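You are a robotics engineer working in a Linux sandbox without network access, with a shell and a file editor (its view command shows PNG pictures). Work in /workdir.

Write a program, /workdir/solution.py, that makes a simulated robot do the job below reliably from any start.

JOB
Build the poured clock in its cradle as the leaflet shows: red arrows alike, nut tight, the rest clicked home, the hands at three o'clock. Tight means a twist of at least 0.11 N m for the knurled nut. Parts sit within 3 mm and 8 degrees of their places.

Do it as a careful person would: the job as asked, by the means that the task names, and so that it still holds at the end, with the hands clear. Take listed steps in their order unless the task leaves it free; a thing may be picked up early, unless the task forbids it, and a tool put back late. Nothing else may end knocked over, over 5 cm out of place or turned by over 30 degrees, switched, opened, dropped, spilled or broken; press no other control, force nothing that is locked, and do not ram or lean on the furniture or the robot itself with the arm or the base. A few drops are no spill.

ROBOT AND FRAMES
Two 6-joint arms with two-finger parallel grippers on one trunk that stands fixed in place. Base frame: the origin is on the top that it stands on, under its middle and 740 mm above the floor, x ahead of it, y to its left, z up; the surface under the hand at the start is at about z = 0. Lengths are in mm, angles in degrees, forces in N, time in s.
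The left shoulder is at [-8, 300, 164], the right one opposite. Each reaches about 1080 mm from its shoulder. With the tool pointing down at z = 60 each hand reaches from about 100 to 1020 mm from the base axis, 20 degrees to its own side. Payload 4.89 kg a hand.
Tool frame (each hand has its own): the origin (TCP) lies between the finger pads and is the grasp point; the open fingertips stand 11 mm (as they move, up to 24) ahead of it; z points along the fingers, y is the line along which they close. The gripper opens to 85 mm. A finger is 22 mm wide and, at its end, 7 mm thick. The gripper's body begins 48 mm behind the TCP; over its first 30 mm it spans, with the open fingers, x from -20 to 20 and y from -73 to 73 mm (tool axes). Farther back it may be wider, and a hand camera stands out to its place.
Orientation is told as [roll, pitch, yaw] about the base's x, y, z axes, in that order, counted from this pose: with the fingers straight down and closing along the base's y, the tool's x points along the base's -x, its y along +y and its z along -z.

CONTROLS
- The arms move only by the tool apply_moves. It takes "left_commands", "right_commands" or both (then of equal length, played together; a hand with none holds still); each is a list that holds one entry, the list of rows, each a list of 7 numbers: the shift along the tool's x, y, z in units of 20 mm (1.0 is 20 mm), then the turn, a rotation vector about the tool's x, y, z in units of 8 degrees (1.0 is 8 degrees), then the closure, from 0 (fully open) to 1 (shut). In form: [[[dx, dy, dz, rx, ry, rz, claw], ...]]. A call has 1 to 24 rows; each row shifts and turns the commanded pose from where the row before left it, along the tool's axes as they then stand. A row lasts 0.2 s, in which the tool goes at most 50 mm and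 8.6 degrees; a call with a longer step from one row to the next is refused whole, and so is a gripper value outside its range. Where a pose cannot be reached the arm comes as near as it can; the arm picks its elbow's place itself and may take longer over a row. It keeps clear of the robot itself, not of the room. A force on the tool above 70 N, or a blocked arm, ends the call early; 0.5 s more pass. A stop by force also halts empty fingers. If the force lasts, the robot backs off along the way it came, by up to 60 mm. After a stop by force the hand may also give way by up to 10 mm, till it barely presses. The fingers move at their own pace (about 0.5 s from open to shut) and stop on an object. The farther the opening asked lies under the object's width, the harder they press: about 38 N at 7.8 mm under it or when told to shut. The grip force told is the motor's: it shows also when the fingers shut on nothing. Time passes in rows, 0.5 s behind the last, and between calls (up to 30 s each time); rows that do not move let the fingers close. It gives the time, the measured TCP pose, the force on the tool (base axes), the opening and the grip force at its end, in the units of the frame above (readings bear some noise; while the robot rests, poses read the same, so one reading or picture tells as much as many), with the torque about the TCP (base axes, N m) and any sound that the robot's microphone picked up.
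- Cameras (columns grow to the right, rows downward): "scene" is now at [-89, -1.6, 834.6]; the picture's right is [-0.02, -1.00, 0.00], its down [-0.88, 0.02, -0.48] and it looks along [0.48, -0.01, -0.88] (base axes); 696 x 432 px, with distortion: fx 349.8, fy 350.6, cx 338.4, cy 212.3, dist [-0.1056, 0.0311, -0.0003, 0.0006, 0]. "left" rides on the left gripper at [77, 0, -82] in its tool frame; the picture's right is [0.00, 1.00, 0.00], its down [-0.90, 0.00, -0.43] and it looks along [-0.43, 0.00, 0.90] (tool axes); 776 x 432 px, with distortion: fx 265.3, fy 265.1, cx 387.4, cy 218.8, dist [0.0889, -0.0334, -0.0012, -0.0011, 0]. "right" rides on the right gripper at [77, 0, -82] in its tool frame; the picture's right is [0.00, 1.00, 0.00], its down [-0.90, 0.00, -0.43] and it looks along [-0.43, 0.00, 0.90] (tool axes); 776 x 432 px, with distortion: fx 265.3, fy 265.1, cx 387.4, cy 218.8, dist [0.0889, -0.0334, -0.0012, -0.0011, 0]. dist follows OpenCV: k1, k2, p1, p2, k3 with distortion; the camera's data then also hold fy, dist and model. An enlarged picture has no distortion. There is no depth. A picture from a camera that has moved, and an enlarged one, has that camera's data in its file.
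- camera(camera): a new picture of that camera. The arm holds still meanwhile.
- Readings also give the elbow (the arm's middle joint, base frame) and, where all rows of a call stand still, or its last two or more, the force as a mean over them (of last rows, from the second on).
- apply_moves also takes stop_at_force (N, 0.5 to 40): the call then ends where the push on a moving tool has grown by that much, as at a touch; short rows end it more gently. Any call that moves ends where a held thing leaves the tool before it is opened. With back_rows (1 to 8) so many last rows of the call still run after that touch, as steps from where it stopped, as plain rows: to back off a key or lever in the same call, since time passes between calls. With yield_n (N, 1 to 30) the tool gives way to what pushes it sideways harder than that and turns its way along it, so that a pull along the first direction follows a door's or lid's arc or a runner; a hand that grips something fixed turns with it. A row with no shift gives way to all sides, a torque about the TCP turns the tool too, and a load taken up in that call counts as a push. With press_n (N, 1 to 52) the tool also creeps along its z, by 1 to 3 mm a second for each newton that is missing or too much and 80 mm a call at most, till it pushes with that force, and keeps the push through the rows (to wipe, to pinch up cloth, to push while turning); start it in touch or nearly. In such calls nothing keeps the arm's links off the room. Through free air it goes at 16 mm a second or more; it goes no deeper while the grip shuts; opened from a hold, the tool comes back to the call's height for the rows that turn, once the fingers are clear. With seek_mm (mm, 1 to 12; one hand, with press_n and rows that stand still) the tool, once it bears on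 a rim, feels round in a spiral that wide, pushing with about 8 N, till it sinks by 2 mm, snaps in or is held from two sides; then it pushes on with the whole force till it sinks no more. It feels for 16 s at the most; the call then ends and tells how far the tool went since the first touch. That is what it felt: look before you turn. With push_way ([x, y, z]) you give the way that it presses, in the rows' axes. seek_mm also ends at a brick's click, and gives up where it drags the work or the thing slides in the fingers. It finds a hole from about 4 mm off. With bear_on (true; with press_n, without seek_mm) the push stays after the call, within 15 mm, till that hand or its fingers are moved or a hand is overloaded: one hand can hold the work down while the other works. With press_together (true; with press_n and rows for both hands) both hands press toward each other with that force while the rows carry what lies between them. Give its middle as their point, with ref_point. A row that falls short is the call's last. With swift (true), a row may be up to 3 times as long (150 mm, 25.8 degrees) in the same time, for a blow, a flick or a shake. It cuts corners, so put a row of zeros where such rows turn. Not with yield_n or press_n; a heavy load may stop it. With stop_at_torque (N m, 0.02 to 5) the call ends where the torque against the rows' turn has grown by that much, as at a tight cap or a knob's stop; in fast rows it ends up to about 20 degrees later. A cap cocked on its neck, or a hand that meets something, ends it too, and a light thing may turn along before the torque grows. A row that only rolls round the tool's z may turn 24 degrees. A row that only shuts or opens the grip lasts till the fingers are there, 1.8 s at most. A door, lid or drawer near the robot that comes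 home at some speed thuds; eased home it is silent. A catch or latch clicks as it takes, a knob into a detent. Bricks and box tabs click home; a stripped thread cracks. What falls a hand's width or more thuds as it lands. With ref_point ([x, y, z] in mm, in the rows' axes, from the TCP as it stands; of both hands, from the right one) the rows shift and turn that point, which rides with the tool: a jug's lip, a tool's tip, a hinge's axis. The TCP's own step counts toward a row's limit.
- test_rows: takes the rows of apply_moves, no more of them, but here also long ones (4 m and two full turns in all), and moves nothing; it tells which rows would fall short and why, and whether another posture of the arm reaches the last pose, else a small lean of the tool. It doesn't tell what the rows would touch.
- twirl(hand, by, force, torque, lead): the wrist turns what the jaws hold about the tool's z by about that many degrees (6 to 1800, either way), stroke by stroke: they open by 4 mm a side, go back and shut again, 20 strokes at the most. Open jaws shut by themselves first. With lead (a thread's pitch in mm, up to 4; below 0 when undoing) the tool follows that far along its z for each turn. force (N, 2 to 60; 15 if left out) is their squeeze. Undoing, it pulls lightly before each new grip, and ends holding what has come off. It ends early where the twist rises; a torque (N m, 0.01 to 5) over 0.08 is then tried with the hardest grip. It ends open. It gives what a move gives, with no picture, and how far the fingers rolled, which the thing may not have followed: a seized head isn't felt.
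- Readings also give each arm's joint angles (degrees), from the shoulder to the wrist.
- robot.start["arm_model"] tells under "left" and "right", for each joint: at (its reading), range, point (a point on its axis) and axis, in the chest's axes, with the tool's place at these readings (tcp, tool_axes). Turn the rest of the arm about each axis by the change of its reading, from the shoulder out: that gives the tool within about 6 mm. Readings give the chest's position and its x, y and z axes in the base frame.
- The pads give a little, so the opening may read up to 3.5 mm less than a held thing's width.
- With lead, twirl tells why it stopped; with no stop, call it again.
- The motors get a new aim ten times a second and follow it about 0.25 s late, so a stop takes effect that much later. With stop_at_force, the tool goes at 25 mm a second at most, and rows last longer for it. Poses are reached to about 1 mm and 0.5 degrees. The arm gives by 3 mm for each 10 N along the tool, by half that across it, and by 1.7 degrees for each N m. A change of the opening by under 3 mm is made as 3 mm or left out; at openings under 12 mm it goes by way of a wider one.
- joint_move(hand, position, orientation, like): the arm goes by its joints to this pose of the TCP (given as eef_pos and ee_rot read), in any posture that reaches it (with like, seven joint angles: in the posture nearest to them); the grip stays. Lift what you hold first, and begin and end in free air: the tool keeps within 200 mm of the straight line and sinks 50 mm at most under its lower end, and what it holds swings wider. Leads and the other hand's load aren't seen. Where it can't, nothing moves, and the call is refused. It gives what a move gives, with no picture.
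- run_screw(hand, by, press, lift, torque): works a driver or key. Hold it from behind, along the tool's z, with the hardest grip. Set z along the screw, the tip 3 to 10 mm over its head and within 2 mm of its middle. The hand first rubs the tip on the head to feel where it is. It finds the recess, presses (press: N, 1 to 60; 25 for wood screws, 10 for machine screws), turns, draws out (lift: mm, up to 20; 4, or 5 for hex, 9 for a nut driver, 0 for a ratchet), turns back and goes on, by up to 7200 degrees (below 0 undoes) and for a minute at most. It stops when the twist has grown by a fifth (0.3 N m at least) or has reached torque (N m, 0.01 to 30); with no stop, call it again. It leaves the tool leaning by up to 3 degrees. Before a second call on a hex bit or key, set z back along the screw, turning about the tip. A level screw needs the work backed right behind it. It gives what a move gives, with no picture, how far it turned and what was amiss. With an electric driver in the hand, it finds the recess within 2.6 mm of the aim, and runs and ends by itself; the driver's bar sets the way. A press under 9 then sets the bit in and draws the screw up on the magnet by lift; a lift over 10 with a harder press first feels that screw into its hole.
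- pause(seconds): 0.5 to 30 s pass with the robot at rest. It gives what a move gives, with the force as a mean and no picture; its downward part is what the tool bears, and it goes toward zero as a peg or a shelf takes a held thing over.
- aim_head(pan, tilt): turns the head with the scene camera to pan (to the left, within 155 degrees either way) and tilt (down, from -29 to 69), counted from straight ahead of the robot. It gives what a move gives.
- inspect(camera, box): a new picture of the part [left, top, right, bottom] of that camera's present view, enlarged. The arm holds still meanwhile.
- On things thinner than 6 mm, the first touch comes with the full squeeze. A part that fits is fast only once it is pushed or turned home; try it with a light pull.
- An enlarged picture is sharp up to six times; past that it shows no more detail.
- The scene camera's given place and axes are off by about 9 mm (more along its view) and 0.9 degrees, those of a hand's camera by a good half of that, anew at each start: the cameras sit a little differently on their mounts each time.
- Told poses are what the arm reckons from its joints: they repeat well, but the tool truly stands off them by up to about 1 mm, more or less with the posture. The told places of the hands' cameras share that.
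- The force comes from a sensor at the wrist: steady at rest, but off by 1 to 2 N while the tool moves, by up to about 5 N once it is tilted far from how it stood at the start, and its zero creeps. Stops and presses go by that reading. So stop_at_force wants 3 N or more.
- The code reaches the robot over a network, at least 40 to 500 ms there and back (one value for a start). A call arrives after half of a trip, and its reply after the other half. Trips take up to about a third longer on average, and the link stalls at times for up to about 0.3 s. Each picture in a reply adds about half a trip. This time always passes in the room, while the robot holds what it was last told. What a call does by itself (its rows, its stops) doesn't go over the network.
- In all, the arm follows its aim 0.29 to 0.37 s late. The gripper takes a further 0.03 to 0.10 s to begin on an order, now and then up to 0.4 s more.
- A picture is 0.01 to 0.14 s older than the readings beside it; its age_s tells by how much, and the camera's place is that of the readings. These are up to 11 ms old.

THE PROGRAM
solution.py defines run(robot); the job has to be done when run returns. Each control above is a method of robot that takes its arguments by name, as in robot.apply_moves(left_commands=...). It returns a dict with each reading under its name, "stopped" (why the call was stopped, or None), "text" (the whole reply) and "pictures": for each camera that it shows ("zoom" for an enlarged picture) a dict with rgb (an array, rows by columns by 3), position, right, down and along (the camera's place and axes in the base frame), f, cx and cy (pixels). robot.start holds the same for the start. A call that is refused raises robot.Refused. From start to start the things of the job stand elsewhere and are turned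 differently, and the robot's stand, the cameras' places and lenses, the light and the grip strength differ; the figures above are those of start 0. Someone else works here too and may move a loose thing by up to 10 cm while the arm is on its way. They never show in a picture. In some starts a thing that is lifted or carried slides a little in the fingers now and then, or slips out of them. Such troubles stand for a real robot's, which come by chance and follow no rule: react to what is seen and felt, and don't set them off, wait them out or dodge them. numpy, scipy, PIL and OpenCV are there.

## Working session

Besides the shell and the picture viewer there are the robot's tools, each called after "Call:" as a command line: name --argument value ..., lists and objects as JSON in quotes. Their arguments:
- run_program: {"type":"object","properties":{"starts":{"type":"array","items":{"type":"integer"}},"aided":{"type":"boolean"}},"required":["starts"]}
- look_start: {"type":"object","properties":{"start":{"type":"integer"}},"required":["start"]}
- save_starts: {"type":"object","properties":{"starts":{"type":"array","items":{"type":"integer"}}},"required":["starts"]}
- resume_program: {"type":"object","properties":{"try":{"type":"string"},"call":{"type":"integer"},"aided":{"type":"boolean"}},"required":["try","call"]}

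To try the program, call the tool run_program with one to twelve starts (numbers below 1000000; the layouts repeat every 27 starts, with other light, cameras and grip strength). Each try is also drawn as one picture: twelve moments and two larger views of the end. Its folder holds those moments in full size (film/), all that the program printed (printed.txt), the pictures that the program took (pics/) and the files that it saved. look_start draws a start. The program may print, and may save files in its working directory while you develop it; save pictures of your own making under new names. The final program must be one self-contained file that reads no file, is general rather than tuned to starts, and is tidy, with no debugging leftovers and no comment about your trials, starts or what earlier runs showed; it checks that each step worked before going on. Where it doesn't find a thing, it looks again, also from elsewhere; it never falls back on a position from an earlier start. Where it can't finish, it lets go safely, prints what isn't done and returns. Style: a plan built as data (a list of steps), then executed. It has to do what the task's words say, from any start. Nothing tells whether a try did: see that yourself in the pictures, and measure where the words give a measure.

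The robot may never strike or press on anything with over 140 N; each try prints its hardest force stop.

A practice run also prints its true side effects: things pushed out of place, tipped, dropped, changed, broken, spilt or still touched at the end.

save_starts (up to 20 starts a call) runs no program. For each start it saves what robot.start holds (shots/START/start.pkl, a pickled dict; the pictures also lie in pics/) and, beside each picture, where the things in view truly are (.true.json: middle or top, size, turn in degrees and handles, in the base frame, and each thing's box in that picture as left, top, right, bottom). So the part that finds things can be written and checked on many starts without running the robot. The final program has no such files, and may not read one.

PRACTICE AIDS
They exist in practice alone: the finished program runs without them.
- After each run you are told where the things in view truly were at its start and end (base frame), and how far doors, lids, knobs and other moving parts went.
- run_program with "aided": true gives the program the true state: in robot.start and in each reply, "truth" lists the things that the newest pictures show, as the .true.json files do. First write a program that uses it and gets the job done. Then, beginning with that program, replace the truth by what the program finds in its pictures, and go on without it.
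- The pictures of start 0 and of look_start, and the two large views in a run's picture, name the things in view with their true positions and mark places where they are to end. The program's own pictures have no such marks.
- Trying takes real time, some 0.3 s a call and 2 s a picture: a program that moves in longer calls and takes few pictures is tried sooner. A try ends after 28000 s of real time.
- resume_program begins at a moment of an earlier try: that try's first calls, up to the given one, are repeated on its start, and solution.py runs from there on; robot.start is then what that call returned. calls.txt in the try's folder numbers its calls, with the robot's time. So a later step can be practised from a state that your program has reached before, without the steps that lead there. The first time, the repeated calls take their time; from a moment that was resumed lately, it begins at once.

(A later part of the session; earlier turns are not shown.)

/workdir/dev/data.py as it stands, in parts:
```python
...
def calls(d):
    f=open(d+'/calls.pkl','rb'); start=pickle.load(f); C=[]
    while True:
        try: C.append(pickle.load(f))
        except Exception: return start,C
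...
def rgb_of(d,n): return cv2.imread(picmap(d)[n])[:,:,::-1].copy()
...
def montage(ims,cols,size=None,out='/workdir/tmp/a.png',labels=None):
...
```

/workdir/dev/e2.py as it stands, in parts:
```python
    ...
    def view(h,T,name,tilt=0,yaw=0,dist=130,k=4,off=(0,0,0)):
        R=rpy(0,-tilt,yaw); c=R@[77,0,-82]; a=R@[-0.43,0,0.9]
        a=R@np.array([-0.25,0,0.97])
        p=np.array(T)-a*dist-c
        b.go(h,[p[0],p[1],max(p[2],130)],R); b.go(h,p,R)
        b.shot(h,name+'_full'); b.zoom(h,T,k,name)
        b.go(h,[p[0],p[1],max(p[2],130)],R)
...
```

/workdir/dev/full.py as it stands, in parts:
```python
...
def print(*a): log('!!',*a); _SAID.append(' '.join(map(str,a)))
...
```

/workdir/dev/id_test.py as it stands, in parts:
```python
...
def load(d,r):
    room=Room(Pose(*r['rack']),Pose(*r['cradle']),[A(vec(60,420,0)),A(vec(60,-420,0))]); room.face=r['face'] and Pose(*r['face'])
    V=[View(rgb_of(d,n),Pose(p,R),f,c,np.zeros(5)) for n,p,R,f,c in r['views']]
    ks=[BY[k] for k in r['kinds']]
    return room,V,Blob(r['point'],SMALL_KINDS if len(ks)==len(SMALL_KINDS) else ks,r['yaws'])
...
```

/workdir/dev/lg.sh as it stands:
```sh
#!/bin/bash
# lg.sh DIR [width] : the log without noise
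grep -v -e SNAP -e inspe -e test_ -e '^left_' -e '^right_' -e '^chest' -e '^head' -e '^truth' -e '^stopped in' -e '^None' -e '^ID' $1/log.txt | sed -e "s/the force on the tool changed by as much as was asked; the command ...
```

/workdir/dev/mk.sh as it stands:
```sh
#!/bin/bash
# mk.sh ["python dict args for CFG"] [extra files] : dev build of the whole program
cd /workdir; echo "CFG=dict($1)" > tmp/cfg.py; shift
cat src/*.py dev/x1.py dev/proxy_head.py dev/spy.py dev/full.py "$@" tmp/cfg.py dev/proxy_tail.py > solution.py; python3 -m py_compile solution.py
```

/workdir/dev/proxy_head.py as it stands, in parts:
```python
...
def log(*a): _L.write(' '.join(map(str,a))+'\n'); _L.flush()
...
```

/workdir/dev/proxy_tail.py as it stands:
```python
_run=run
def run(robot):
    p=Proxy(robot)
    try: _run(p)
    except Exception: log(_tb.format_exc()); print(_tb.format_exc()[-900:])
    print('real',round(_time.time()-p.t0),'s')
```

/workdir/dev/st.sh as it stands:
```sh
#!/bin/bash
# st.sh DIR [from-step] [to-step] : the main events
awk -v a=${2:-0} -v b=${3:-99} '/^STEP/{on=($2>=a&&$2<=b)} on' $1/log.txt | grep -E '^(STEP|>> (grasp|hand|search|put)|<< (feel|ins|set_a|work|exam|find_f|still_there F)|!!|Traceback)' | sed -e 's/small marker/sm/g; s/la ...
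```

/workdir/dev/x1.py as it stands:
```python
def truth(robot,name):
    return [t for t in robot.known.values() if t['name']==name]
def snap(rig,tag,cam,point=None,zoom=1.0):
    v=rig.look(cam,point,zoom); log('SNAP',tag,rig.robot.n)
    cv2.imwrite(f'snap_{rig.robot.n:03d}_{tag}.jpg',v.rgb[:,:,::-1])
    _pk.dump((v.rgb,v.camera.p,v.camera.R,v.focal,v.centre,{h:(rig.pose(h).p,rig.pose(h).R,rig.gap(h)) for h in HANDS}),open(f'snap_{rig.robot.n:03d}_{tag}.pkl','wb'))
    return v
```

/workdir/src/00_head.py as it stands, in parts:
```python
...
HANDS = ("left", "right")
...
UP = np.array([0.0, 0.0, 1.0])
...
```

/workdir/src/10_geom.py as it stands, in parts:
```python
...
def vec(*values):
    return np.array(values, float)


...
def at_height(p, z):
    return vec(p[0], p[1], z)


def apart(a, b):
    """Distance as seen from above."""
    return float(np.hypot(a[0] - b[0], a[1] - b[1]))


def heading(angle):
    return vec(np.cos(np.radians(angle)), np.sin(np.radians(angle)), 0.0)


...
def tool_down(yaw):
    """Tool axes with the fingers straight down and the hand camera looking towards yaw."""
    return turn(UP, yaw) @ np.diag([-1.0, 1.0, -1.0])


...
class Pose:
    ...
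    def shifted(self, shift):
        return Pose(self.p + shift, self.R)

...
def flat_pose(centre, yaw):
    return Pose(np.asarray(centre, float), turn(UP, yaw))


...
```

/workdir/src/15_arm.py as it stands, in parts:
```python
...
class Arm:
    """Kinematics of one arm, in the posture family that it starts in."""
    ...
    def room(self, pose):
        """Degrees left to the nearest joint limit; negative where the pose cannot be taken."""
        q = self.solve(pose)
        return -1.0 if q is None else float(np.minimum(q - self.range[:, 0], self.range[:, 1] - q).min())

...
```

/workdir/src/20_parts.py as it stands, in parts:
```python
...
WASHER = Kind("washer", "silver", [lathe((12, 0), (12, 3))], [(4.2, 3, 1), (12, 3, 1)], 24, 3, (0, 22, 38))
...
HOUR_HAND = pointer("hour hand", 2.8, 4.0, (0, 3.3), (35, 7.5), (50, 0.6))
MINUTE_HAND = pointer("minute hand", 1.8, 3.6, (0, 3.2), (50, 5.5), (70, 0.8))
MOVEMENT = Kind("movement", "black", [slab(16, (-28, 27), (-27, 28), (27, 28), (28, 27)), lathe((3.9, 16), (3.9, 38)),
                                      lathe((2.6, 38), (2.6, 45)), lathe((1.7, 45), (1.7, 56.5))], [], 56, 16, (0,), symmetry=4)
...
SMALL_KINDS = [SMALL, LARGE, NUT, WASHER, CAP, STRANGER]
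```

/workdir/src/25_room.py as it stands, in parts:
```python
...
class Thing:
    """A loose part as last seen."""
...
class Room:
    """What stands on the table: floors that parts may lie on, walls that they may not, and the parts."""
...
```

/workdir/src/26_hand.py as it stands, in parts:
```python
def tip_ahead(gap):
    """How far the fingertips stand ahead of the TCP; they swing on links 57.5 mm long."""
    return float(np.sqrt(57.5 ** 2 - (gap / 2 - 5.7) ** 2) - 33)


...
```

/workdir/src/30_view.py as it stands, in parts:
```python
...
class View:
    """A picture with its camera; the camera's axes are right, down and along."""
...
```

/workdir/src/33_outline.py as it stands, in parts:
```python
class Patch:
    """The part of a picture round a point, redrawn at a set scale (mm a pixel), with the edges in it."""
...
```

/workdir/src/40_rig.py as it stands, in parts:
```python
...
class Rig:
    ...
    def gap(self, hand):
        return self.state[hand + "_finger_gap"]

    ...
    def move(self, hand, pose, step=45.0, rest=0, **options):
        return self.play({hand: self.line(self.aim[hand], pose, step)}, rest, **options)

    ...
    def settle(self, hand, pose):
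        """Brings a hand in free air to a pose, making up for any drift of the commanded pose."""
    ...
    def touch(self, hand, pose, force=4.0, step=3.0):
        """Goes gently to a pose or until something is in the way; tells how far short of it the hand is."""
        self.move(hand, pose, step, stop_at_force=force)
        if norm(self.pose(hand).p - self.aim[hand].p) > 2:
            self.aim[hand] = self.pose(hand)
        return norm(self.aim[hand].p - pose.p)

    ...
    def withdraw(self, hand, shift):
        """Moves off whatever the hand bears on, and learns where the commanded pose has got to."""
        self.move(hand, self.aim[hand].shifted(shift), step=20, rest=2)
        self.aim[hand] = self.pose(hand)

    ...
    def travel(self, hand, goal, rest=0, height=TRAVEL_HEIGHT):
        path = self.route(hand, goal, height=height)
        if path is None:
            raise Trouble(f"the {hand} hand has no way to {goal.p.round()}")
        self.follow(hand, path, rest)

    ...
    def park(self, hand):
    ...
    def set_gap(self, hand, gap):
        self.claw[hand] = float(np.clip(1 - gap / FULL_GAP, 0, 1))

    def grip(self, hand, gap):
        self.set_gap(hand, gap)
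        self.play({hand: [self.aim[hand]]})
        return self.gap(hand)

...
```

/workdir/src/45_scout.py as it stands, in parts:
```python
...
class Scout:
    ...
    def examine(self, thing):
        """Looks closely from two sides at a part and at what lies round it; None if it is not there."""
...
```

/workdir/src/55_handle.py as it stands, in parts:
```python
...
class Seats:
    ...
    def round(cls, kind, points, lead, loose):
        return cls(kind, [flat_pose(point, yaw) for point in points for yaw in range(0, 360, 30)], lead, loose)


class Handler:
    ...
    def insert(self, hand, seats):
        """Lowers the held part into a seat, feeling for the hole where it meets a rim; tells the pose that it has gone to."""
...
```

```bash
cd /workdir; dev/lg.sh runs/027_start52 210 | grep -B5 '^!!'; echo; dev/lg.sh runs/027_start52 250 | grep -E "seek_mm|find_socket" | sed -e 's/r\[[^]]*\] //; s/{pn: 9, .seek_mm.: 4} //' | cut -c1-200
```

```text
>> grasp right nut [362.0 -349.9 4.3] t0 b-12 fit0.86 w19.6 gap29 skew0.0 lean0 held[-0.0 0.0 25.4] at[362.0 -349.9 25.7]
309 {'saf': 4.0} R10 p[362.4 -349.9 26.3] r[-0.3 0.1 0.0] F[-0.7 -0.6 0.1] g28.3/0 
310  R1 p[362.4 -349.9 26.3] r[-0.3 0.1 0.0] F[-0.6 -0.3 0.1] g0.0/33 
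311  R1 p[362.4 -349.9 26.2] r[-0.3 0.1 0.0] F[-0.6 -0.3 0.0] g28.9/0 
312  R5 p[362.2 -349.8 70.7] r[-0.3 0.1 0.0] F[0.0 -0.2 -0.4] g28.9/0 
!! screw the nut tight: the fingers did not get hold of the nut
--
943 {'saf': 4.0} L9 p[149.2 135.0 25.1] r[0.1 0.2 90.5] F[-0.4 0.0 0.1] g16.0/0 
944  L1 p[149.2 135.0 25.2] r[0.1 0.2 90.5] F[-0.3 0.2 0.1] g5.6/41 
945  L4 p[149.0 134.9 50.8] r[0.0 0.2 90.5] F[-0.4 0.1 -1.1] g5.6/42 
>> hand_over left
947  L13 p[174.5 96.5 145.1] r[0.5 7.7 90.5] F[-0.1 0.1 -0.6] g0.0/36 row 5: the held thing left the tool; the commanded pose is now the measured one
!! click small marker 4 of 8 home: a part slipped out of the fingers
--
<< still_there True 1s
>> grasp right small marker [423.2 -287.8 6.3] t90 b92 fit0.55 w6.0 gap15 skew0.0 lean0 held[13.0 -0.0 19.0] at[423.7 -302.1 25.3]
1010 {'saf': 4.0} R9 p[423.7 -301.7 25.4] r[0.0 0.0 -88.0] F[-0.4 0.3 -0.1] g14.4/0 
1011  R1 p[423.7 -301.7 25.3] r[0.0 0.0 -88.0] F[-0.4 0.2 -0.1] g5.6/41 
1012  R4 p[423.1 -301.6 50.6] r[0.0 0.0 -88.0] F[-0.9 -0.4 -1.1] g0.0/35 row 4: the held thing left the tool; the commanded pose is now the measured one
!! click small marker 4 of 8 home: a part slipped out of the fingers

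294 R4 p[311.3 60.1 92.9] F[-0.8 -0.7 5.5] g23.7/44 went: [1.3, 0.4, -9.3]|row 4: it sank and bears again, or is held from two sides; the commanded pose is now the measured one
>> find_socket [313.3 140.3 69.0]
<< find_socket [313.6 139.8 69.0] 1s
>> find_socket [389.7 56.9 69.0]
<< find_socket [389.9 56.4 69.0] 1s
>> find_socket [229.9 63.8 69.0]
<< find_socket [230.7 64.5 69.0] 1s
559 R4 p[230.1 63.9 96.6] F[-1.6 -0.0 7.1] g17.6/44 went: [-1.9, -0.6, 0.2]|row 4: it sank and bears again, or is held from two sides; the commanded pose is now the measured one
>> find_socket [306.4 -19.5 69.0]
<< find_socket [304.1 -20.3 69.0] 1s
>> find_socket [352.8 127.9 69.0]
<< find_socket [354.0 126.3 69.0] 1s
763 R4 p[353.8 125.9 96.0] F[-1.6 -1.6 6.5] g12.7/44 went: [-0.2, -0.7, -5.1]|row 4: it sank and bears again, or is held from two sides; the commanded pose is now the measured one
>> find_socket [346.8 -10.6 69.0]
<< find_socket [345.0 -11.6 69.0] 1s
844 L4 p[345.9 -11.5 97.4] F[-1.4 0.8 5.9] g12.7/44 went: [0.3, 0.2, -5.1]|row 4: it sank and bears again, or is held from two sides; the commanded pose is now the measured one
>> find_socket [380.8 97.4 69.0]
<< find_socket [382.4 95.4 69.0] 1s
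887 R4 p[383.4 92.7 95.7] F[-0.7 -0.4 7.3] g12.7/44 went: [1.1, -2.9, -5.0]
>> find_socket [377.3 17.4 69.0]
<< find_socket [375.2 14.2 69.0] 1s
1135 L4 p[374.6 14.7 94.6] F[-2.2 1.3 6.5] g12.7/44 went: [-1.2, 0.2, -6.5]|heard: snap|row 4: it sank and bears again, or is held from two sides; the commanded pose is now the measured one
>> find_socket [266.9 -7.1 69.0]
<< find_socket [264.0 -4.9 69.0] 1s
>> find_socket [238.9 23.4 69.0]
<< find_socket [237.6 25.9 69.0] 1s
>> find_socket [272.8 131.3 69.0]
<< find_socket [276.3 131.9 69.0] 1s
>> find_socket [242.3 103.3 69.0]
<< find_socket [244.5 105.8 69.0] 1s
1561 R4 p[244.0 106.2 95.5] F[-1.7 -1.9 5.6] g12.7/44 went: [-0.4, 0.3, -5.8]|heard: snap|row 4: it sank and bears again, or is held from two sides; the commanded pose is now the measured one
1588 R4 p[310.6 58.9 107.7] F[-1.2 -1.5 6.2] g16.0/44 went: [0.6, -1.6, -7.1]|heard: snap|row 4: it sank and bears again, or is held from two sides; the commanded pose is now the measured one
1617 R4 p[310.8 59.7 114.7] F[-1.3 -1.5 5.5] g16.0/44 went: [-0.3, -1.2, -12.1]|heard: snap|row 4: it sank and bears again, or is held from two sides; the commanded pose is now the measured one
1639 R4 p[310.6 60.9 122.5] F[-0.4 -0.4 7.1] g11.6/44 went: [0.0, 0.0, -3.5]|row 4: it sank and bears again, or is held from two sides; the commanded pose is now the measured one
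```

```bash
cd /workdir; dev/st.sh runs/027_start45 0 2 | head -50; cat dev/layouts.py; python3 - <<'E'
import json,glob
for f in glob.glob('shots/18/pics/*.true.json')+glob.glob('shots/18/*.true.json'):
    for t in json.load(open(f)):
        if 'movem' in str(t): print(f,str(t)[:200])
E
```

```text
STEP 0 0 find the cradle, the rack, the face and the loose parts real0
<< find_face [441.4 386.7 69.3] 77.1 6s
STEP 1 126 move aside what the face would cover real239
ex sm [467.9 78.2 6.4] t90 b68 fit0.62 14s
>> grasp left sm [467.9 78.2 6.4] t90 b68 fit0.62 w17.8 gap27 skew2.2 lean0 held[9.2 -1.6 19.0] at[475.7 72.7 25.4]
>> put_down left
<< set_aside True 45s
ex None 17s
ex sm [356.3 33.6 15.6] t90 b-121 fit0.56 24s
>> grasp left sm [356.3 33.6 15.6] t90 b-121 fit0.56 w16.5 gap26 skew1.0 lean12 held[-7.0 1.2 19.0] at[353.8 35.1 35.7]
>> put_down left
<< set_aside True 27s
ex sm [314.2 99.0 15.4] t90 b-167 fit0.47 9s
>> grasp left sm [314.2 99.0 15.4] t90 b-167 fit0.47 w14.7 gap24 skew2.3 lean0 held[-10.9 1.0 19.1] at[304.5 98.7 34.5]
>> put_down left
<< set_aside True 40s
ex None 18s
ex sm [301.6 58.1 17.1] t0 b6 fit0.45 16s
<< still_there False 1s
ex sm [296.2 58.1 15.6] t90 b24 fit0.51 14s
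!! the sm is no longer where it was
ex sm [296.1 58.2 15.6] t91 b24 fit0.52 13s
>> grasp left sm [296.1 58.2 15.6] t91 b24 fit0.52 w17.8 gap27 skew2.2 lean0 held[6.2 -1.6 19.0] at[297.6 51.8 34.6]
>> put_down left
<< set_aside True 32s
ex sm [401.2 138.1 15.6] t90 b67 fit0.44 19s
<< still_there False 1s
ex None 19s
!! the sm is no longer where it was
STEP 2 349 lay the movement in the nest real767
ex movement [224.4 410.7 27.5] t1 b39 fit0.69 22s
<< set_aside False 41s
<< work_free False 0s
>> search movement
ex movement [223.4 411.6 27.4] t1 b39 fit0.66 21s
<< set_aside False 41s
<< work_free False 0s
>> search movement
ex movement [223.4 411.5 27.4] t1 b39 fit0.67 19s
<< set_aside False 40s
<< work_free False 0s
>> search movement
ex movement [223.6 411.5 27.5] t1 b39 fit0.68 19s
<< set_aside False 48s
<< work_free False 0s
>> search movement
ex movement [223.3 411.7 27.4] t1 b39 fit0.67 19s
<< set_aside False 42s
<< work_free False 0s
>> search movement
# approximate rooms of all layouts from the saved truth
import json
TK={'small hour marker':SMALL,'large hour marker':LARGE,'knurled nut':NUT,'dial washer':WASHER,'centre cap':CAP,'clock movement':MOVEMENT}
def layout(s):
    T={}
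    for f in glob.glob(f'/workdir/shots/{s}/pics/*.true.json'):
        j=json.load(open(f)); j=j if isinstance(j,list) else j.get('things',j)
        for t in j: T[(t['name'],tuple(t['centre']))]=t
    return list(T.values())
```

View /workdir/runs/027_start45/film.png

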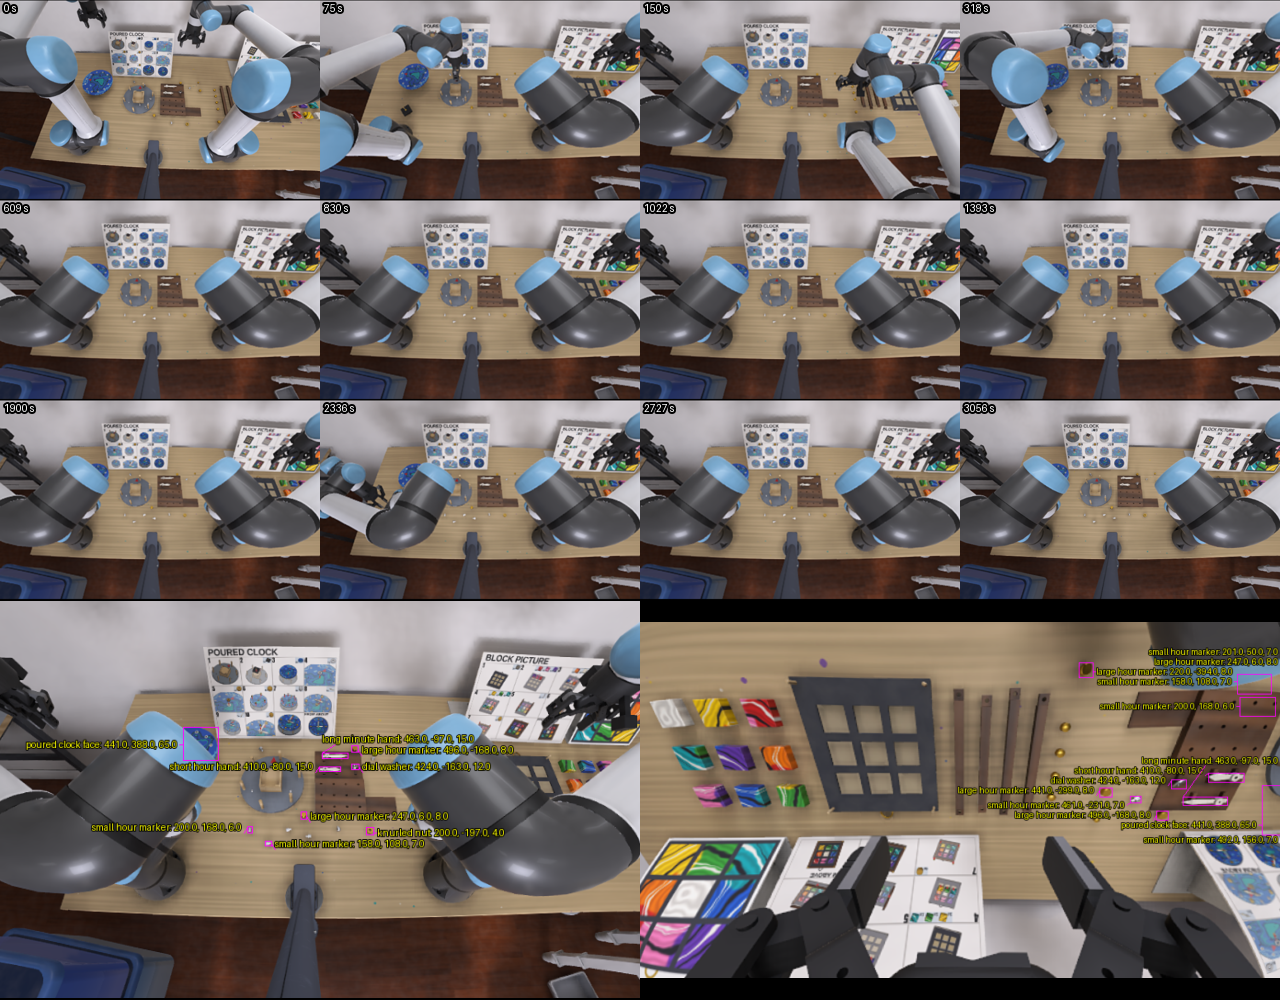

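```bash
cd /workdir; for s in 45 48 34 30 31; do echo == $s; grep test_ runs/027_start$s/log.txt | sed -e 's/^[0-9]* test_ t= *//; s/row [0-9, ]*(row [0-9]*:/(/; s/short by [0-9.]* mm and [0-9.]* degrees//' | cut -c1-170 | sort | uniq -c | sort -rn | head -7; done
```

```text
== 45
   5008 right hand would fall short: ( the arm would meet the other arm; ; no clear posture reaches the last pose from here)
    579 left hand would fall short: ( the arm would meet the robot's body; ; no clear posture reaches the last pose from here; it does with the tool turned by [-9.0, 12.0, 0.0] d
    136 every row is in reach
      5 left hand would fall short: ( the arm would meet the robot's body; ; no clear posture reaches the last pose from here; it does with the tool turned by [-10.0, 12.0, 0.0] 
== 48
   5760 left hand would fall short: ( the arm would meet the other arm; ; another posture of the arm reaches the last pose)
    135 every row is in reach
     47 right hand would fall short: ( the arm would meet the robot's body; ; another posture of the arm reaches the last pose)
== 34
   5474 left hand would fall short: ( the arm would meet the other arm; ; another posture of the arm reaches the last pose)
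    142 left hand would fall short: ( the arm would meet the other arm; ; no clear posture reaches the last pose from here; it does with the tool turned by [0.0, -15.0, 0.0] degr
    128 every row is in reach
    113 left hand would fall short: ( the arm would meet the other arm; ; no clear posture reaches the last pose from here; it does with the tool turned by [-4.0, -14.0, 0.0] deg
     42 right hand would fall short: ( the arm would meet the robot's body; ; another posture of the arm reaches the last pose)
     31 left hand would fall short: ( the arm would meet the other arm; ; no clear posture reaches the last pose from here; it does with the tool turned by [8.0, -13.0, 0.0] degr
     16 right hand would fall short: ( the arm would meet the other arm; ; no clear posture reaches the last pose from here; it does with the tool turned by [3.0, 15.0, 0.0] degr
== 30
    634 left hand would fall short: ( the arm would meet the other arm; ; no clear posture reaches the last pose from here; it does with the tool turned by [-30.0, 3.0, 0.0] degr
    597 left hand would fall short: ( the arm would meet the other arm; ; no clear posture reaches the last pose from here; it does with the tool turned by [-23.0, -19.0, 0.0] de
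    396 left hand would fall short: ( the arm would meet the other arm; ; no clear posture reaches the last pose from here; it does with the tool turned by [-12.0, -9.0, 0.0] deg
    243 every row is in reach
    242 left hand would fall short: ( the arm would meet the other arm; ; no clear posture reaches the last pose from here; it does with the tool turned by [-1.0, -15.0, 0.0] deg
    220 left hand would fall short: ( the arm would meet the other arm; ; no clear posture reaches the last pose from here; it does with the tool turned by [-2.0, -15.0, 0.0] deg
    192 left hand would fall short: ( the arm would meet the other arm; ; no clear posture reaches the last pose from here; it does with the tool turned by [-11.0, -10.0, 0.0] de
== 31
    463 every row is in reach
    140 left hand would fall short: ( the arm would meet the other arm; ; no clear posture reaches the last pose from here)
     10 left hand would fall short: ( the arm would meet the robot's body; ; another posture of the arm reaches the last pose)
      8 left hand would fall short: ( the arm would meet the other arm; ; no clear posture reaches the last pose from here; it does with the tool turned by [-26.0, 15.0, 0.0] deg
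      8 left hand would fall short: ( the arm would meet the other arm; ; no clear posture reaches the last pose from here; it does with the tool turned by [-21.0, 21.0, 0.0] deg
      4 left hand would fall short: ( the arm would meet the other arm; ; no clear posture reaches the last pose from here; it does with the tool turned by [-29.0, 8.0, 0.0] degr
```

```bash
cd /workdir; python3 - <<'E'
import sys; sys.path.insert(0,'dev')
from data import *
import json
s=calls('/workdir/runs/027_start45')[0]
m=s['arm_model']['left']
for k in m: print(k,np.round(np.array(m[k],float),2).tolist())
E
```

```text
at [-7.02, 9.1, 0.0, 80.18, 89.32, 90.0, -7.14]
range [[-170.0, 170.0], [-95.0, 112.0], [0.0, 0.0], [2.0, 164.0], [-66.0, 273.0], [-170.0, 170.0], [-175.0, 175.0]]
point [[60.0, 420.0, 0.0], [76.9, 283.0, 0.0], [76.9, 283.0, 0.0], [127.6, 421.3, 419.7], [516.6, 469.1, 424.6], [532.1, 343.1, 424.6], [631.5, 355.3, 324.7]]
axis [[0.0, 0.0, -1.0], [-0.12, 0.99, 0.0], [0.0, 0.0, 0.0], [-0.12, 0.99, 0.0], [0.12, -0.99, 0.0], [0.99, 0.12, 0.0], [-0.0, -0.0, 1.0]]
slides [0.0, 0.0, 0.0, 0.0, 0.0, 0.0, 0.0]
tcp [631.6, 355.3, 182.6]
tool_axes [[-1.0, 0.0, -0.0], [0.0, 1.0, 0.0], [0.0, 0.0, -1.0]]
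```

```bash
cd /workdir; for s in 28 40; do dev/st.sh runs/027_start$s 1 1 | head -14; done; dev/st.sh runs/027_start31 4 6; dev/lg.sh runs/027_start31 220 | grep -n -B3 -A3 -E "70 N|force limit|above 70|blocked" | head -20
```

```text
STEP 1 124 move aside what the face would cover real247
ex sm [330.2 3.6 6.3] t90 b-30 fit0.54 43s
>> grasp left sm [330.2 3.6 6.3] t90 b-30 fit0.54 w16.5 gap26 skew1.0 lean0 held[-9.0 1.2 19.4] at[325.6 -4.2 25.8]
>> put_down left
<< set_aside True 36s
ex sm [408.8 128.0 15.5] t90 b-89 fit0.43 14s
<< set_aside False 23s
ex sm [362.7 168.5 15.5] t90 b42 fit0.57 28s
>> grasp left sm [362.7 168.5 15.5] t90 b42 fit0.57 w17.8 gap27 skew3.2 lean0 held[-4.3 -1.9 19.0] at[362.8 172.3 34.5]
>> put_down left
<< set_aside True 36s
ex sm [408.6 127.6 15.4] t90 b-90 fit0.48 15s
<< set_aside False 15s
<< work_free False 0s
STEP 1 128 move aside what the face would cover real249
ex lg [248.1 111.1 17.6] t0 b-5 fit0.84 17s
>> grasp left lg [248.1 111.1 17.6] t0 b-5 fit0.84 w18.0 gap27 skew0.0 lean0 held[0.0 0.0 24.2] at[248.1 111.0 40.6]
>> put_down left
<< set_aside True 26s
ex sm [333.6 159.6 15.7] t90 b49 fit0.58 13s
<< set_aside False 36s
ex sm [333.4 159.5 15.7] t90 b48 fit0.58 11s
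<< set_aside False 18s
<< work_free False 0s
!! a part cannot be got out of the cradle
ex sm [333.2 159.9 15.4] t91 b47 fit0.65 22s
<< set_aside False 14s
<< work_free False 0s
STEP 4 285 put the washer on the shaft real646
ex washer [408.4 -221.3 12.6] t35 b-91 fit0.81 33s
>> grasp right washer [408.4 -221.3 12.6] t35 b-91 fit0.81 w24.0 gap33 skew0.0 lean24 held[2.0 0.0 22.0] at[408.3 -227.5
!! the fingers did not get hold of the washer
ex washer [408.4 -221.3 13.2] t35 b-91 fit0.85 27s
>> grasp right washer [408.4 -221.3 13.2] t35 b-91 fit0.85 w24.0 gap33 skew0.0 lean12 held[5.0 0.0 23.6] at[408.4 -220.4
!! the fingers did not get hold of the washer
ex washer [405.9 -225.9 11.2] t28 b-89 fit0.85 13s
>> grasp right washer [405.9 -225.9 11.2] t28 b-89 fit0.85 w24.0 gap33 skew0.0 lean0 held[7.0 0.0 19.2] at[406.0 -232.2 
<< insert [360.2 60.1 69.0] 18s
STEP 5 354 screw the nut tight real803
ex nut [460.7 -284.5 4.2] t0 b-40 fit0.87 12s
>> grasp right nut [460.7 -284.5 4.2] t0 b-40 fit0.87 w19.6 gap29 skew0.0 lean0 held[0.0 -0.0 25.4] at[460.7 -284.5 25.6
<< insert [360.2 60.1 78.0] 14s
<< feel_top 5.6 6s
<< feel_top 2.9 8s
<< feel_top 0.2 9s
STEP 6 409 check that the face has kept its place real1124
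<< find_face [359.9 59.5 69.2] -4.6 8s
165-<< still_there True 1s
166->> grasp right washer [408.4 -221.3 13.2] t35 b-91 fit0.85 w24.0 gap33 skew0.0 lean12 held[5.0 0.0 23.6] at[408.4 -220.4 36.0]
167-329 {'saf': 4.0} R9 p[407.9 -220.9 36.2] r[0.2 -11.9 88.8] F[-1.0 -0.7 0.0] g32.9/0 
168:330  R1 p[407.7 -221.3 39.4] r[0.2 -11.9 88.8] F[-1.8 -1.9 5.1] g0.0/30 stops so far: 1, the hardest at 70 N|row 1: the force on the tool passed its limit at 70 N (the readings are from after the stop); the commanded pos
169:331  R1 p[407.8 -221.2 39.0] r[0.2 -11.9 88.8] F[-1.0 -0.4 -0.3] g32.9/0 stops so far: 1, the hardest at 70 N
170:332  R5 p[408.5 -229.7 79.2] r[-0.4 -12.0 89.4] F[-0.2 -0.1 -1.2] g32.9/0 stops so far: 1, the hardest at 70 N
171-!! put the washer on the shaft: the fingers did not get hold of the washer
172:334  R15 p[329.3 -599.9 359.2] r[0.1 -0.2 0.0] F[-1.1 -0.6 -1.3] g32.9/0 stops so far: 1, the hardest at 70 N
173->> examine washer [408.4 -221.3 13.2] t35 b-91 fit0.85
174:336  R21 p[356.8 -243.0 113.7] r[0.0 0.4 140.0] F[-0.5 -0.1 -0.8] g32.9/0 stops so far: 1, the hardest at 70 N
175:338  R5 p[421.4 -166.2 113.4] r[-0.1 0.2 140.0] F[-0.3 -0.3 -0.2] g32.9/0 stops so far: 1, the hardest at 70 N
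176-<< examine washer [405.9 -225.9 11.2] t28 b-89 fit0.85 13s
177:343  R24 p[409.1 -218.8 145.5] r[0.2 -0.3 -41.9] F[-0.5 -0.6 -0.8] g32.9/0 stops so far: 1, the hardest at 70 N
178:344  R10 p[405.6 -232.1 74.2] r[0.2 -0.2 -89.1] F[-0.3 0.1 -1.4] g32.9/0 stops so far: 1, the hardest at 70 N
179->> still_there 
180-<< still_there True 1s
181->> grasp right washer [405.9 -225.9 11.2] t28 b-89 fit0.85 w24.0 gap33 skew0.0 lean0 held[7.0 0.0 19.2] at[406.0 -232.2 29.0]
182:346 {'saf': 4.0} R9 p[405.9 -232.1 28.9] r[0.1 -0.2 -89.1] F[-1.3 -0.2 -0.5] g32.9/0 stops so far: 1, the hardest at 70 N
183:347  R1 p[406.0 -232.1 29.9] r[0.2 -0.2 -89.1] F[-1.0 -0.4 -1.0] g23.4/38 stops so far: 1, the hardest at 70 N
184:348  R4 p[405.7 -232.1 54.7] r[0.2 -0.2 -89.1] F[-0.2 -0.8 -0.7] g23.4/38 stops so far: 1, the hardest at 70 N
```

```bash
cd /workdir; sed -i 's/ | cut -c1-/ | sed -e "s\/stops so far: [0-9]*, the hardest at [0-9]* N|\\?\/\/" | cut -c1-/' dev/lg.sh; dev/lg.sh runs/027_start31 200 | awk '/^STEP 4/,/^STEP 6/' | grep -A3 -E "grasp.*washer" | head -9;  dev/lg.sh runs/027_start31 220 | awk '/^STEP 5/,/^STEP 6/' | grep -E "twirl"; for s in 34 45 40; do grep -E "grasp.*washer|^!!.*washer" runs/027_start$s/log.txt | cut -c1-150; done; python3 - <<'E'
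import sys; sys.path.insert(0,'dev')
from data import *
d='/workdir/runs/027_start31'
C=calls(d)[1]
ns=[c[0] for c in C if c[1]=='inspect' and 285<c[0]<346]
print(ns)
sel=[ns[0],ns[1]]+[n for n in ns if n in (328,345,337)]+[max(n for n in ns if n<305)]
montage([rgb_of(d,n)[60:-60,190:-190] for n in sel],3,(396,312),labels=sel)
E
```

```text
>> grasp right washer [408.4 -221.3 12.6] t35 b-91 fit0.81 w24.0 gap33 skew0.0 lean24 held[2.0 0.0 22.0] at[408.3 -227.5 32.3]
307 {'saf': 4.0} R10 p[408.0 -227.7 32.3] r[0.2 -24.0 88.9] F[-1.2 0.4 -0.4] g33.2/0 
308  R1 p[409.5 -227.9 32.8] r[-0.2 -24.0 88.9] F[2.9 -0.1 0.9] g28.7/38 
309  R1 p[409.3 -227.9 32.7] r[-0.4 -24.0 88.9] F[-0.4 -0.1 0.1] g32.9/0 
--
>> grasp right washer [408.4 -221.3 13.2] t35 b-91 fit0.85 w24.0 gap33 skew0.0 lean12 held[5.0 0.0 23.6] at[408.4 -220.4 36.0]
329 {'saf': 4.0} R9 p[407.9 -220.9 36.2] r[0.2 -11.9 88.8] F[-1.0 -0.7 0.0] g32.9/0 
330  R1 p[407.7 -221.3 39.4] r[0.2 -11.9 88.8] F[-1.8 -1.9 5.1] g0.0/30 row 1: the force on the tool passed its limit at 70 N (the readings are from after the stop); the commanded pose is now the meas
331  R1 p[407.8 -221.2 39.0] r[0.2 -11.9 88.8] F[-1.0 -0.4 -0.3] g32.9/0 
385 twirl t=712.4 {'hand': 'right', 'by': 1100.0, 'force': 15, 'torque': 0.16, 'lead': 1.0} R p[360.1 59.6 100.5] r[-0.3 -0.2 -109.9] F[-0.7 -0.0 -0.2] g30.1/0 fingers rolled: 1010.0|strokes: 7
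396 twirl t=792.4 {'hand': 'right', 'by': 1100.0, 'force': 15, 'torque': 0.16, 'lead': 1.0} R p[360.1 59.8 99.3] r[0.7 -0.6 -109.9] F[-1.2 -0.1 -1.5] g29.7/0 fingers rolled: 1010.0|strokes: 7
408 twirl t=837.1 {'hand': 'right', 'by': 432.28174104778304, 'force': 15, 'torque': 0.16, 'lead': 1.0} R p[360.0 60.1 99.2] r[0.2 0.0 13.6] F[-0.9 0.2 -0.3] g30.4/0 fingers rolled: 138.0|strokes: 4|stopped: the twist at
>> grasp right washer [425.2 -266.2 12.9] t35 b-22 fit0.78 w24.0 gap33 skew0.0 lean24 held[-3.0 0.0 20.0] at[429.4 -268.0 31.1]
[290, 292, 293, 294, 295, 296, 297, 298, 299, 300, 301, 306, 315, 317, 318, 319, 320, 321, 322, 323, 324, 325, 328, 337, 339, 340, 341, 345]
```

View /workdir/tmp/a.png

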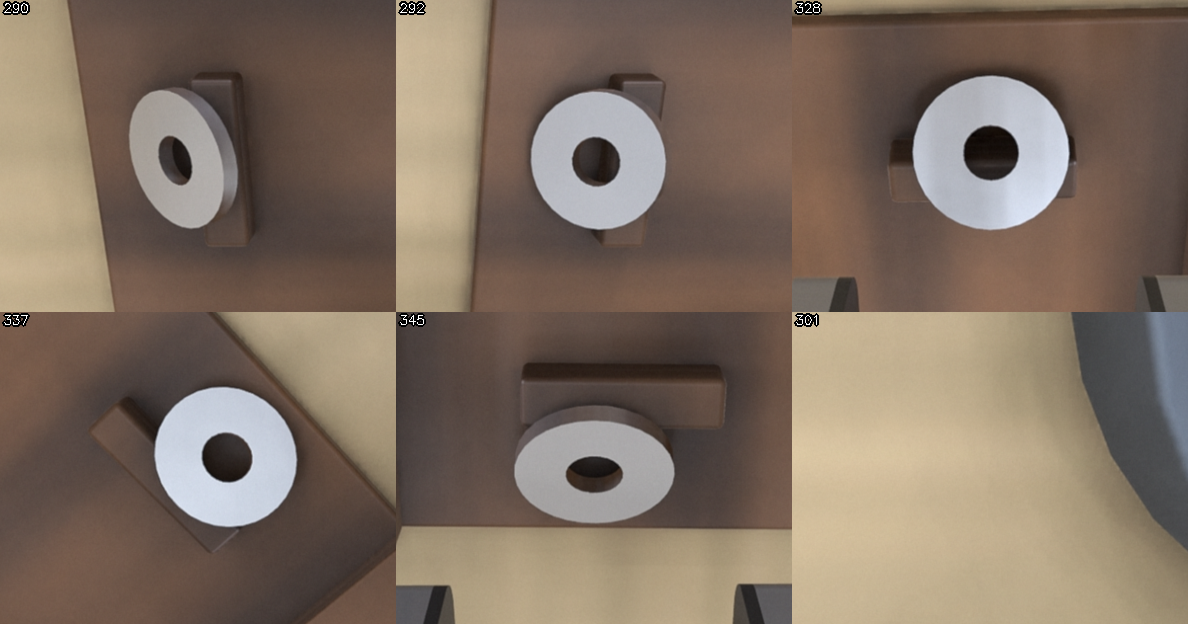

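```bash
cd /workdir
cat > dev/e16.py <<'E'
def exp(b):
    rig,sc=b.rig,b.scout; h='right'
    w=[t for t in b.room.things if t.kind is WASHER][0]; w=sc.examine(w)
    m=w.middle; rig.park('left'); rig.grip(h,0)
    d=heading(-90); st=Pose(at_height(m-d*24,12.8+24.25),tool_down(0))
    rig.travel(h,st.shifted(20*UP),rest=2); rig.settle(h,st.shifted(20*UP)); rig.touch(h,st)
    rig.touch(h,st.shifted(14*d),force=6); rig.move(h,rig.aim[h].shifted(30*UP))
    w=sc.examine(w)
    def pinch(w,pre,gaps,yaw):
        lvl=w.foot; p=Pose(at_height(w.middle,round(lvl)+tip_ahead(33)),tool_down(yaw))
        rig.set_gap(h,33); rig.travel(h,p.shifted(20*UP),rest=2); rig.settle(h,p.shifted(20*UP))
        rig.touch(h,p.shifted(-3*UP),step=4)
        if pre: rig.move(h,rig.aim[h].shifted(-pre*UP))
        for g in gaps: rig.grip(h,g)
        rig.move(h,rig.aim[h].shifted(25*UP),step=8)
        log('<< PINCH',pre,gaps,rig.gap(h),rig.state[h+'_finger_force'])
        return rig.gap(h)>gaps[-1]+0.5 and rig.state[h+'_finger_force']>8
    def lay(spot):
        p=Pose(at_height(spot,24.2),tool_down(0)); rig.travel(h,p.shifted(20*UP),rest=1); rig.touch(h,p.shifted(-2*UP),step=5); rig.move(h,rig.aim[h].shifted(1*UP)); rig.grip(h,33); rig.withdraw(h,30*UP)
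        return sc.examine(Thing(WASHER,flat_pose(at_height(spot,0),0)))
    if w.tilt>8:
        m=w.middle; rig.grip(h,0); st=Pose(at_height(m-d*24,12.8+24.25),tool_down(0))
        rig.travel(h,st.shifted(20*UP),rest=2); rig.touch(h,st)
        rig.touch(h,st.shifted(22*d),force=6); rig.move(h,rig.aim[h].shifted(30*UP)); w=sc.examine(w)
    spot=vec(200,-130,0)
    first=True
    for pre,gaps in [(0,(25.5,22.5)),(0,(25.5,22.5)),(1.5,(25.5,22.5)),(0,(22,)),(0,(0,)),(1.5,(0,)),(-0.8,(25.5,22.5)),(0,(25.5,22.5,18)),(-1.4,(25.5,22.5))]:
        ok=False
        with suppress(Lost):
            ok=pinch(w,pre,gaps,90 if first else 0)
            if ok: w=lay(spot); first=False
        if not ok: rig.grip(h,33); w=sc.examine(w) or w
E
dev/mk.sh "resume='/workdir/runs/027_start31/cp_285.pkl',stop=0,patch=exp" dev/e16.py
```

```text
(no output)
```

Call:
resume_program --try "027_start31" --call 285

```text
start 31: the program ran to its end; ended at 869 s after 288 calls; force stops 0; side effects: none; picture: runs/028_start31/film.png
truly, at the start (base frame, mm): clock movement middle [82.0, 80.0, 28.0], turned 33.0 degrees; poured clock face middle [345.0, 291.0, 65.0], turned -64.0 degrees; dial washer middle [408.0, -221.0, 12.0], turned -93.0 degrees; knurled nut middle [461.0, -285.0, 4.0], turned 50.0 degrees; large hour marker middle [344.0, 124.0, 17.0], turned -63.0 degrees; large hour marker middle [216.0, -267.0, 8.0], turned -130.0 degrees; large hour marker middle [291.0, -279.0, 12.0], turned 176.0 degrees; large hour marker middle [565.0, -225.0, 8.0], turned 6.0 degrees; small hour marker middle [510.0, -5.0, 7.0], turned 102.0 degrees; small hour marker middle [294.0, 192.0, 7.0], turned -38.0 degrees; small hour marker middle [252.0, -34.0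, 7.0], turned -24.0 degrees; small hour marker middle [243.0, 166.0, 7.0], turned 119.0 degrees; small hour marker middle [338.0, 197.0, 7.0], turned -132.0 degrees; small hour marker middle [386.0, -56.0, 7.0], turned 93.0 degrees; small hour marker middle [475.0, -23.0, 7.0], turned 129.0 degrees; small hour marker middle [476.0, -44.0, 7.0], turned 109.0 degrees
truly, at the end (base frame, mm): clock movement middle [360.0, 60.0, 72.0], turned 90.0 degrees; poured clock face middle [360.0, 60.0, 65.0], turned -90.0 degrees; dial washer middle [200.0, -130.0, 2.0], turned 173.0 degrees; knurled nut middle [461.0, -285.0, 4.0], turned 50.0 degrees; large hour marker middle [180.0, 120.0, 8.0], turned -2.0 degrees; large hour marker middle [216.0, -267.0, 8.0], turned -130.0 degrees; large hour marker middle [291.0, -279.0, 12.0], turned 176.0 degrees; large hour marker middle [565.0, -225.0, 8.0], turned 6.0 degrees; small hour marker middle [510.0, -5.0, 7.0], turned 102.0 degrees; small hour marker middle [252.0, -34.0, 7.0], turned -24.0 degrees; small hour marker middle [243.0, 166.0, 7.0], turned 119.0 degrees; small hour marker middle [338.0, 197.0, 7.0], turned -132.0 degrees; small hour marker middle [201.0, -78.0, 7.0], turned 91.0 degrees; small hour marker middle [475.0, -23.0, 7.0], turned 129.0 degrees; small hour marker middle [476.0, -44.0, 7.0], turned 109.0 degrees; short hour hand middle [410.0, -130.0, 15.0], turned -90.0 degrees
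DONE
real 462 s
```

```bash
cd /workdir; grep -E "PINCH|<< examine" runs/028_start31/log.txt | cut -c1-100; dev/lg.sh runs/028_start31 130 | grep -B5 "PINCH 0 (0,)\|PINCH -1.4\|PINCH 0 (25.5, 22.5, 18" | sed 's/r\[[^]]*\] //'
```

```text
<< examine washer [408.3 -221.4 12.4] t35 b-91 fit0.82 24s
<< examine washer [408.2 -228.9 10.7] t21 b-95 fit0.83 24s
<< examine washer [408.3 -231.3 6.3] t3 b-124 fit0.86 22s
<< PINCH 0 (25.5, 22.5) 24.1 31.1
<< examine washer [199.8 -129.9 2.2] t2 b-178 fit0.90 23s
<< PINCH 0 (25.5, 22.5) 24.1 36.6
<< examine washer [200.1 -129.8 2.1] t1 b-0 fit0.90 20s
<< PINCH 1.5 (25.5, 22.5) 24.1 36.4
<< examine washer [199.5 -129.9 2.3] t2 b-156 fit0.90 22s
<< PINCH 0 (22,) 24.1 17.0
<< examine washer [199.8 -129.6 1.9] t3 b-156 fit0.90 19s
<< PINCH 0 (0,) 24.1 37.7
<< examine washer [200.4 -129.4 2.5] t1 b-0 fit0.89 18s
<< PINCH 1.5 (0,) 24.1 37.4
<< examine washer [200.0 -130.2 2.1] t1 b-0 fit0.89 22s
<< examine washer [199.8 -123.1 2.2] t1 b0 fit0.89 22s
<< PINCH 0 (25.5, 22.5, 18) 23.4 20.5
<< examine washer [199.8 -129.7 2.2] t2 b-173 fit0.90 18s
<< PINCH -1.4 (25.5, 22.5) 23.4 36.3
<< examine washer [200.0 -129.8 2.0] t0 b0 fit0.89 20s
<< examine washer [199.8 -129.6 1.9] t3 b-156 fit0.90 19s
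445  R8 p[200.3 -129.3 43.5] F[-0.3 0.2 -0.6] g32.9/0 
446 {'saf': 4.0} R6 p[200.2 -129.4 23.2] F[-0.3 -1.0 0.1] g32.9/0 row 6: TOUCH
447  R1 p[200.1 -129.5 23.9] F[-1.1 -0.8 1.3] g24.1/37 
448  R4 p[200.1 -129.9 47.8] F[-0.4 0.1 -1.1] g24.1/38 
<< PINCH 0 (0,) 24.1 37.7
--
518 {'saf': 4.0} R6 p[200.0 -123.0 23.3] F[-0.8 -0.7 -0.5] g32.9/0 row 6: TOUCH
519  R1 p[200.0 -123.0 23.8] F[-1.3 -0.2 0.8] g25.5/0 
520  R1 p[200.0 -122.8 23.9] F[-1.3 -0.2 2.5] g23.4/4 
521  R1 p[200.0 -122.8 24.0] F[-1.2 -0.4 2.7] g23.4/20 
522  R4 p[199.5 -123.0 48.1] F[-0.6 -0.6 -1.1] g23.4/20 
<< PINCH 0 (25.5, 22.5, 18) 23.4 20.5
--
543 {'saf': 4.0} R6 p[200.3 -129.7 23.3] F[-1.4 -0.1 0.3] g32.9/0 row 6: TOUCH
544  R1 p[200.1 -129.6 24.5] F[-0.5 -0.2 -0.7] g32.9/0 
545  R1 p[200.1 -129.7 24.5] F[-0.8 -0.2 -0.7] g25.5/0 
546  R1 p[200.1 -129.6 24.5] F[-0.8 -0.2 -0.6] g23.4/36 
547  R4 p[200.3 -129.8 50.0] F[-1.1 0.6 -1.6] g23.4/36 
<< PINCH -1.4 (25.5, 22.5) 23.4 36.3
```

```bash
cd /workdir
dev/lg.sh runs/028_start31 130 | grep -B7 "examine washer \[199.8 -123" | head -8| sed 's/r\[[^]]*\] //'; awk '/^STEP 1/,/^STEP 2/' runs/027_start45/log.txt | grep -E "^ID|examine|still|inspe" | awk '/401.2 138.1/{on=1} on' | cut -c1-90 | head -30; awk '/^STEP 0/,/^STEP 2/' runs/027_start45/log.txt | grep -E "^ID|examine" | grep -E "\[(39[5-9]|40[0-9])\.[0-9] 1[34]"
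```

```text
498  R1 p[200.3 -129.7 24.6] F[-0.7 -0.5 -0.3] g32.5/0 
499  R1 p[200.3 -129.7 24.5] F[-1.2 -0.4 -0.3] g25.5/0 
500  R1 p[200.7 -129.2 27.1] F[-1.7 -1.0 2.5] g22.8/0 row 1: the held thing left the tool; the commanded pose is n
501  R1 p[200.6 -129.2 27.1] F[-1.9 -0.1 -1.4] g32.9/0 
>> examine washer [200.0 -130.2 2.1] t1 b-0 fit0.89
503  R8 p[225.1 -80.5 101.6] F[-0.3 0.4 -0.6] g32.9/0 
505  R5 p[224.5 -179.8 101.9] F[-0.8 -1.0 -0.7] g32.9/0 
<< examine washer [199.8 -123.1 2.2] t1 b0 fit0.89 22s
ID 2 small marker 0.44 [401.2 138.1 15.6] tilt90 1.0s
309 inspe t= {'camera': 'left'} 
310 inspe t= {'camera': 'left'} 
ID 1 [442.5 109.7 8.0] 0.6s
311 inspe t= {'camera': 'left'} 
ID 1 [456.9 108.5 8.0] 0.6s
312 inspe t= {'camera': 'left'} 
ID 1 [459.3 94.1 8.0] 0.6s
313 inspe t= {'camera': 'left'} 
ID 1 [374.1 10.1 8.0] 0.8s
<< examine small marker [401.2 138.1 15.6] t90 b67 fit0.44 19s
>> still_there 
317 inspe t= {'camera': 'left'} 
<< still_there False 1s
>> examine small marker [401.2 138.1 15.6] t90 b67 fit0.44
320 inspe t= {'camera': 'left'} 
322 inspe t= {'camera': 'left'} 
ID 2 [401.2 138.1 15.6] 1.1s
323 inspe t= {'camera': 'left'} 
324 inspe t= {'camera': 'left'} 
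ID 1 [444.4 109.3 8.0] 0.6s
325 inspe t= {'camera': 'left'} 
ID 1 [407.2 142.9 8.0] 0.6s
326 inspe t= {'camera': 'left'} 
ID 1 [458.8 108.1 8.0] 0.8s
327 inspe t= {'camera': 'left'} 
ID 1 [458.8 93.7 8.0] 0.7s
<< examine None 19s
332 inspe t= {'camera': 'left'} 
333 inspe t= {'camera': 'left'} 
ID 1 small marker 0.55 [401.6 138.0 15.5] tilt90 0.6s
>> examine small marker [401.6 138.0 15.5] t90 b67 fit0.55
ID 2 [401.6 138.0 15.5] 1.7s
ID 1 small marker 0.51 [400.4 138.0 15.5] tilt90 0.6s
>> examine small marker [400.4 138.0 15.5] t90 b66 fit0.51
ID 2 [400.4 138.0 15.5] 0.9s
ID 1 small marker 0.46 [400.5 138.5 15.5] tilt90 0.8s
>> examine small marker [400.5 138.5 15.5] t90 b62 fit0.46
ID 2 small marker 0.44 [401.2 138.1 15.6] tilt90 1.0s
<< examine small marker [401.2 138.1 15.6] t90 b67 fit0.44 19s
>> examine small marker [401.2 138.1 15.6] t90 b67 fit0.44
ID 2 [401.2 138.1 15.6] 1.1s
ID 1 [407.2 142.9 8.0] 0.6s
ID 1 small marker 0.58 [400.3 139.0 15.5] tilt90 1.4s
```

```bash
cd /workdir; cat > dev/idv.py <<'E'
# idv.py DIR x y : pictures of identify calls near a point, with the best outline
from data import *
def recs(d): return pickle.load(open(d+'/ident.pkl','rb'))
def views_of(d,r): return [View(rgb_of(d,n),Pose(p,R),f,c,np.zeros(5)) for n,p,R,f,c in r['views']]
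KN={k.name:k for k in SMALL_KINDS+[HOUR_HAND,MINUTE_HAND,MOVEMENT]}
def room_of(d,r):
    st=calls(d)[0]; chest=Pose(np.array(st['chest position']),np.array(st['chest axes']).T)
    room=Room(Pose(*r['rack']),Pose(*r['cradle']),[Arm(st['arm_model'][h],chest) for h in HANDS]); room.face=r['face'] and Pose(*r['face']); return room
if __name__=='__main__':
    d='/workdir/runs/'+sys.argv[1]; p=vec(*map(float,sys.argv[2:5])); ims=[];lab=[]
    for r in recs(d):
        if apart(r['point'],p)<12:
            for v in views_of(d,r):
                ims.append(Patch(v,p,30,0.25).view.rgb); lab.append(f"{len(r['views'])} {r['out'] and round(r['out'][3],2)}")
    montage(ims[:15],5,labels=lab)
E
python3 dev/idv.py 027_start45 401 139 16
```

```text
(no output)
```

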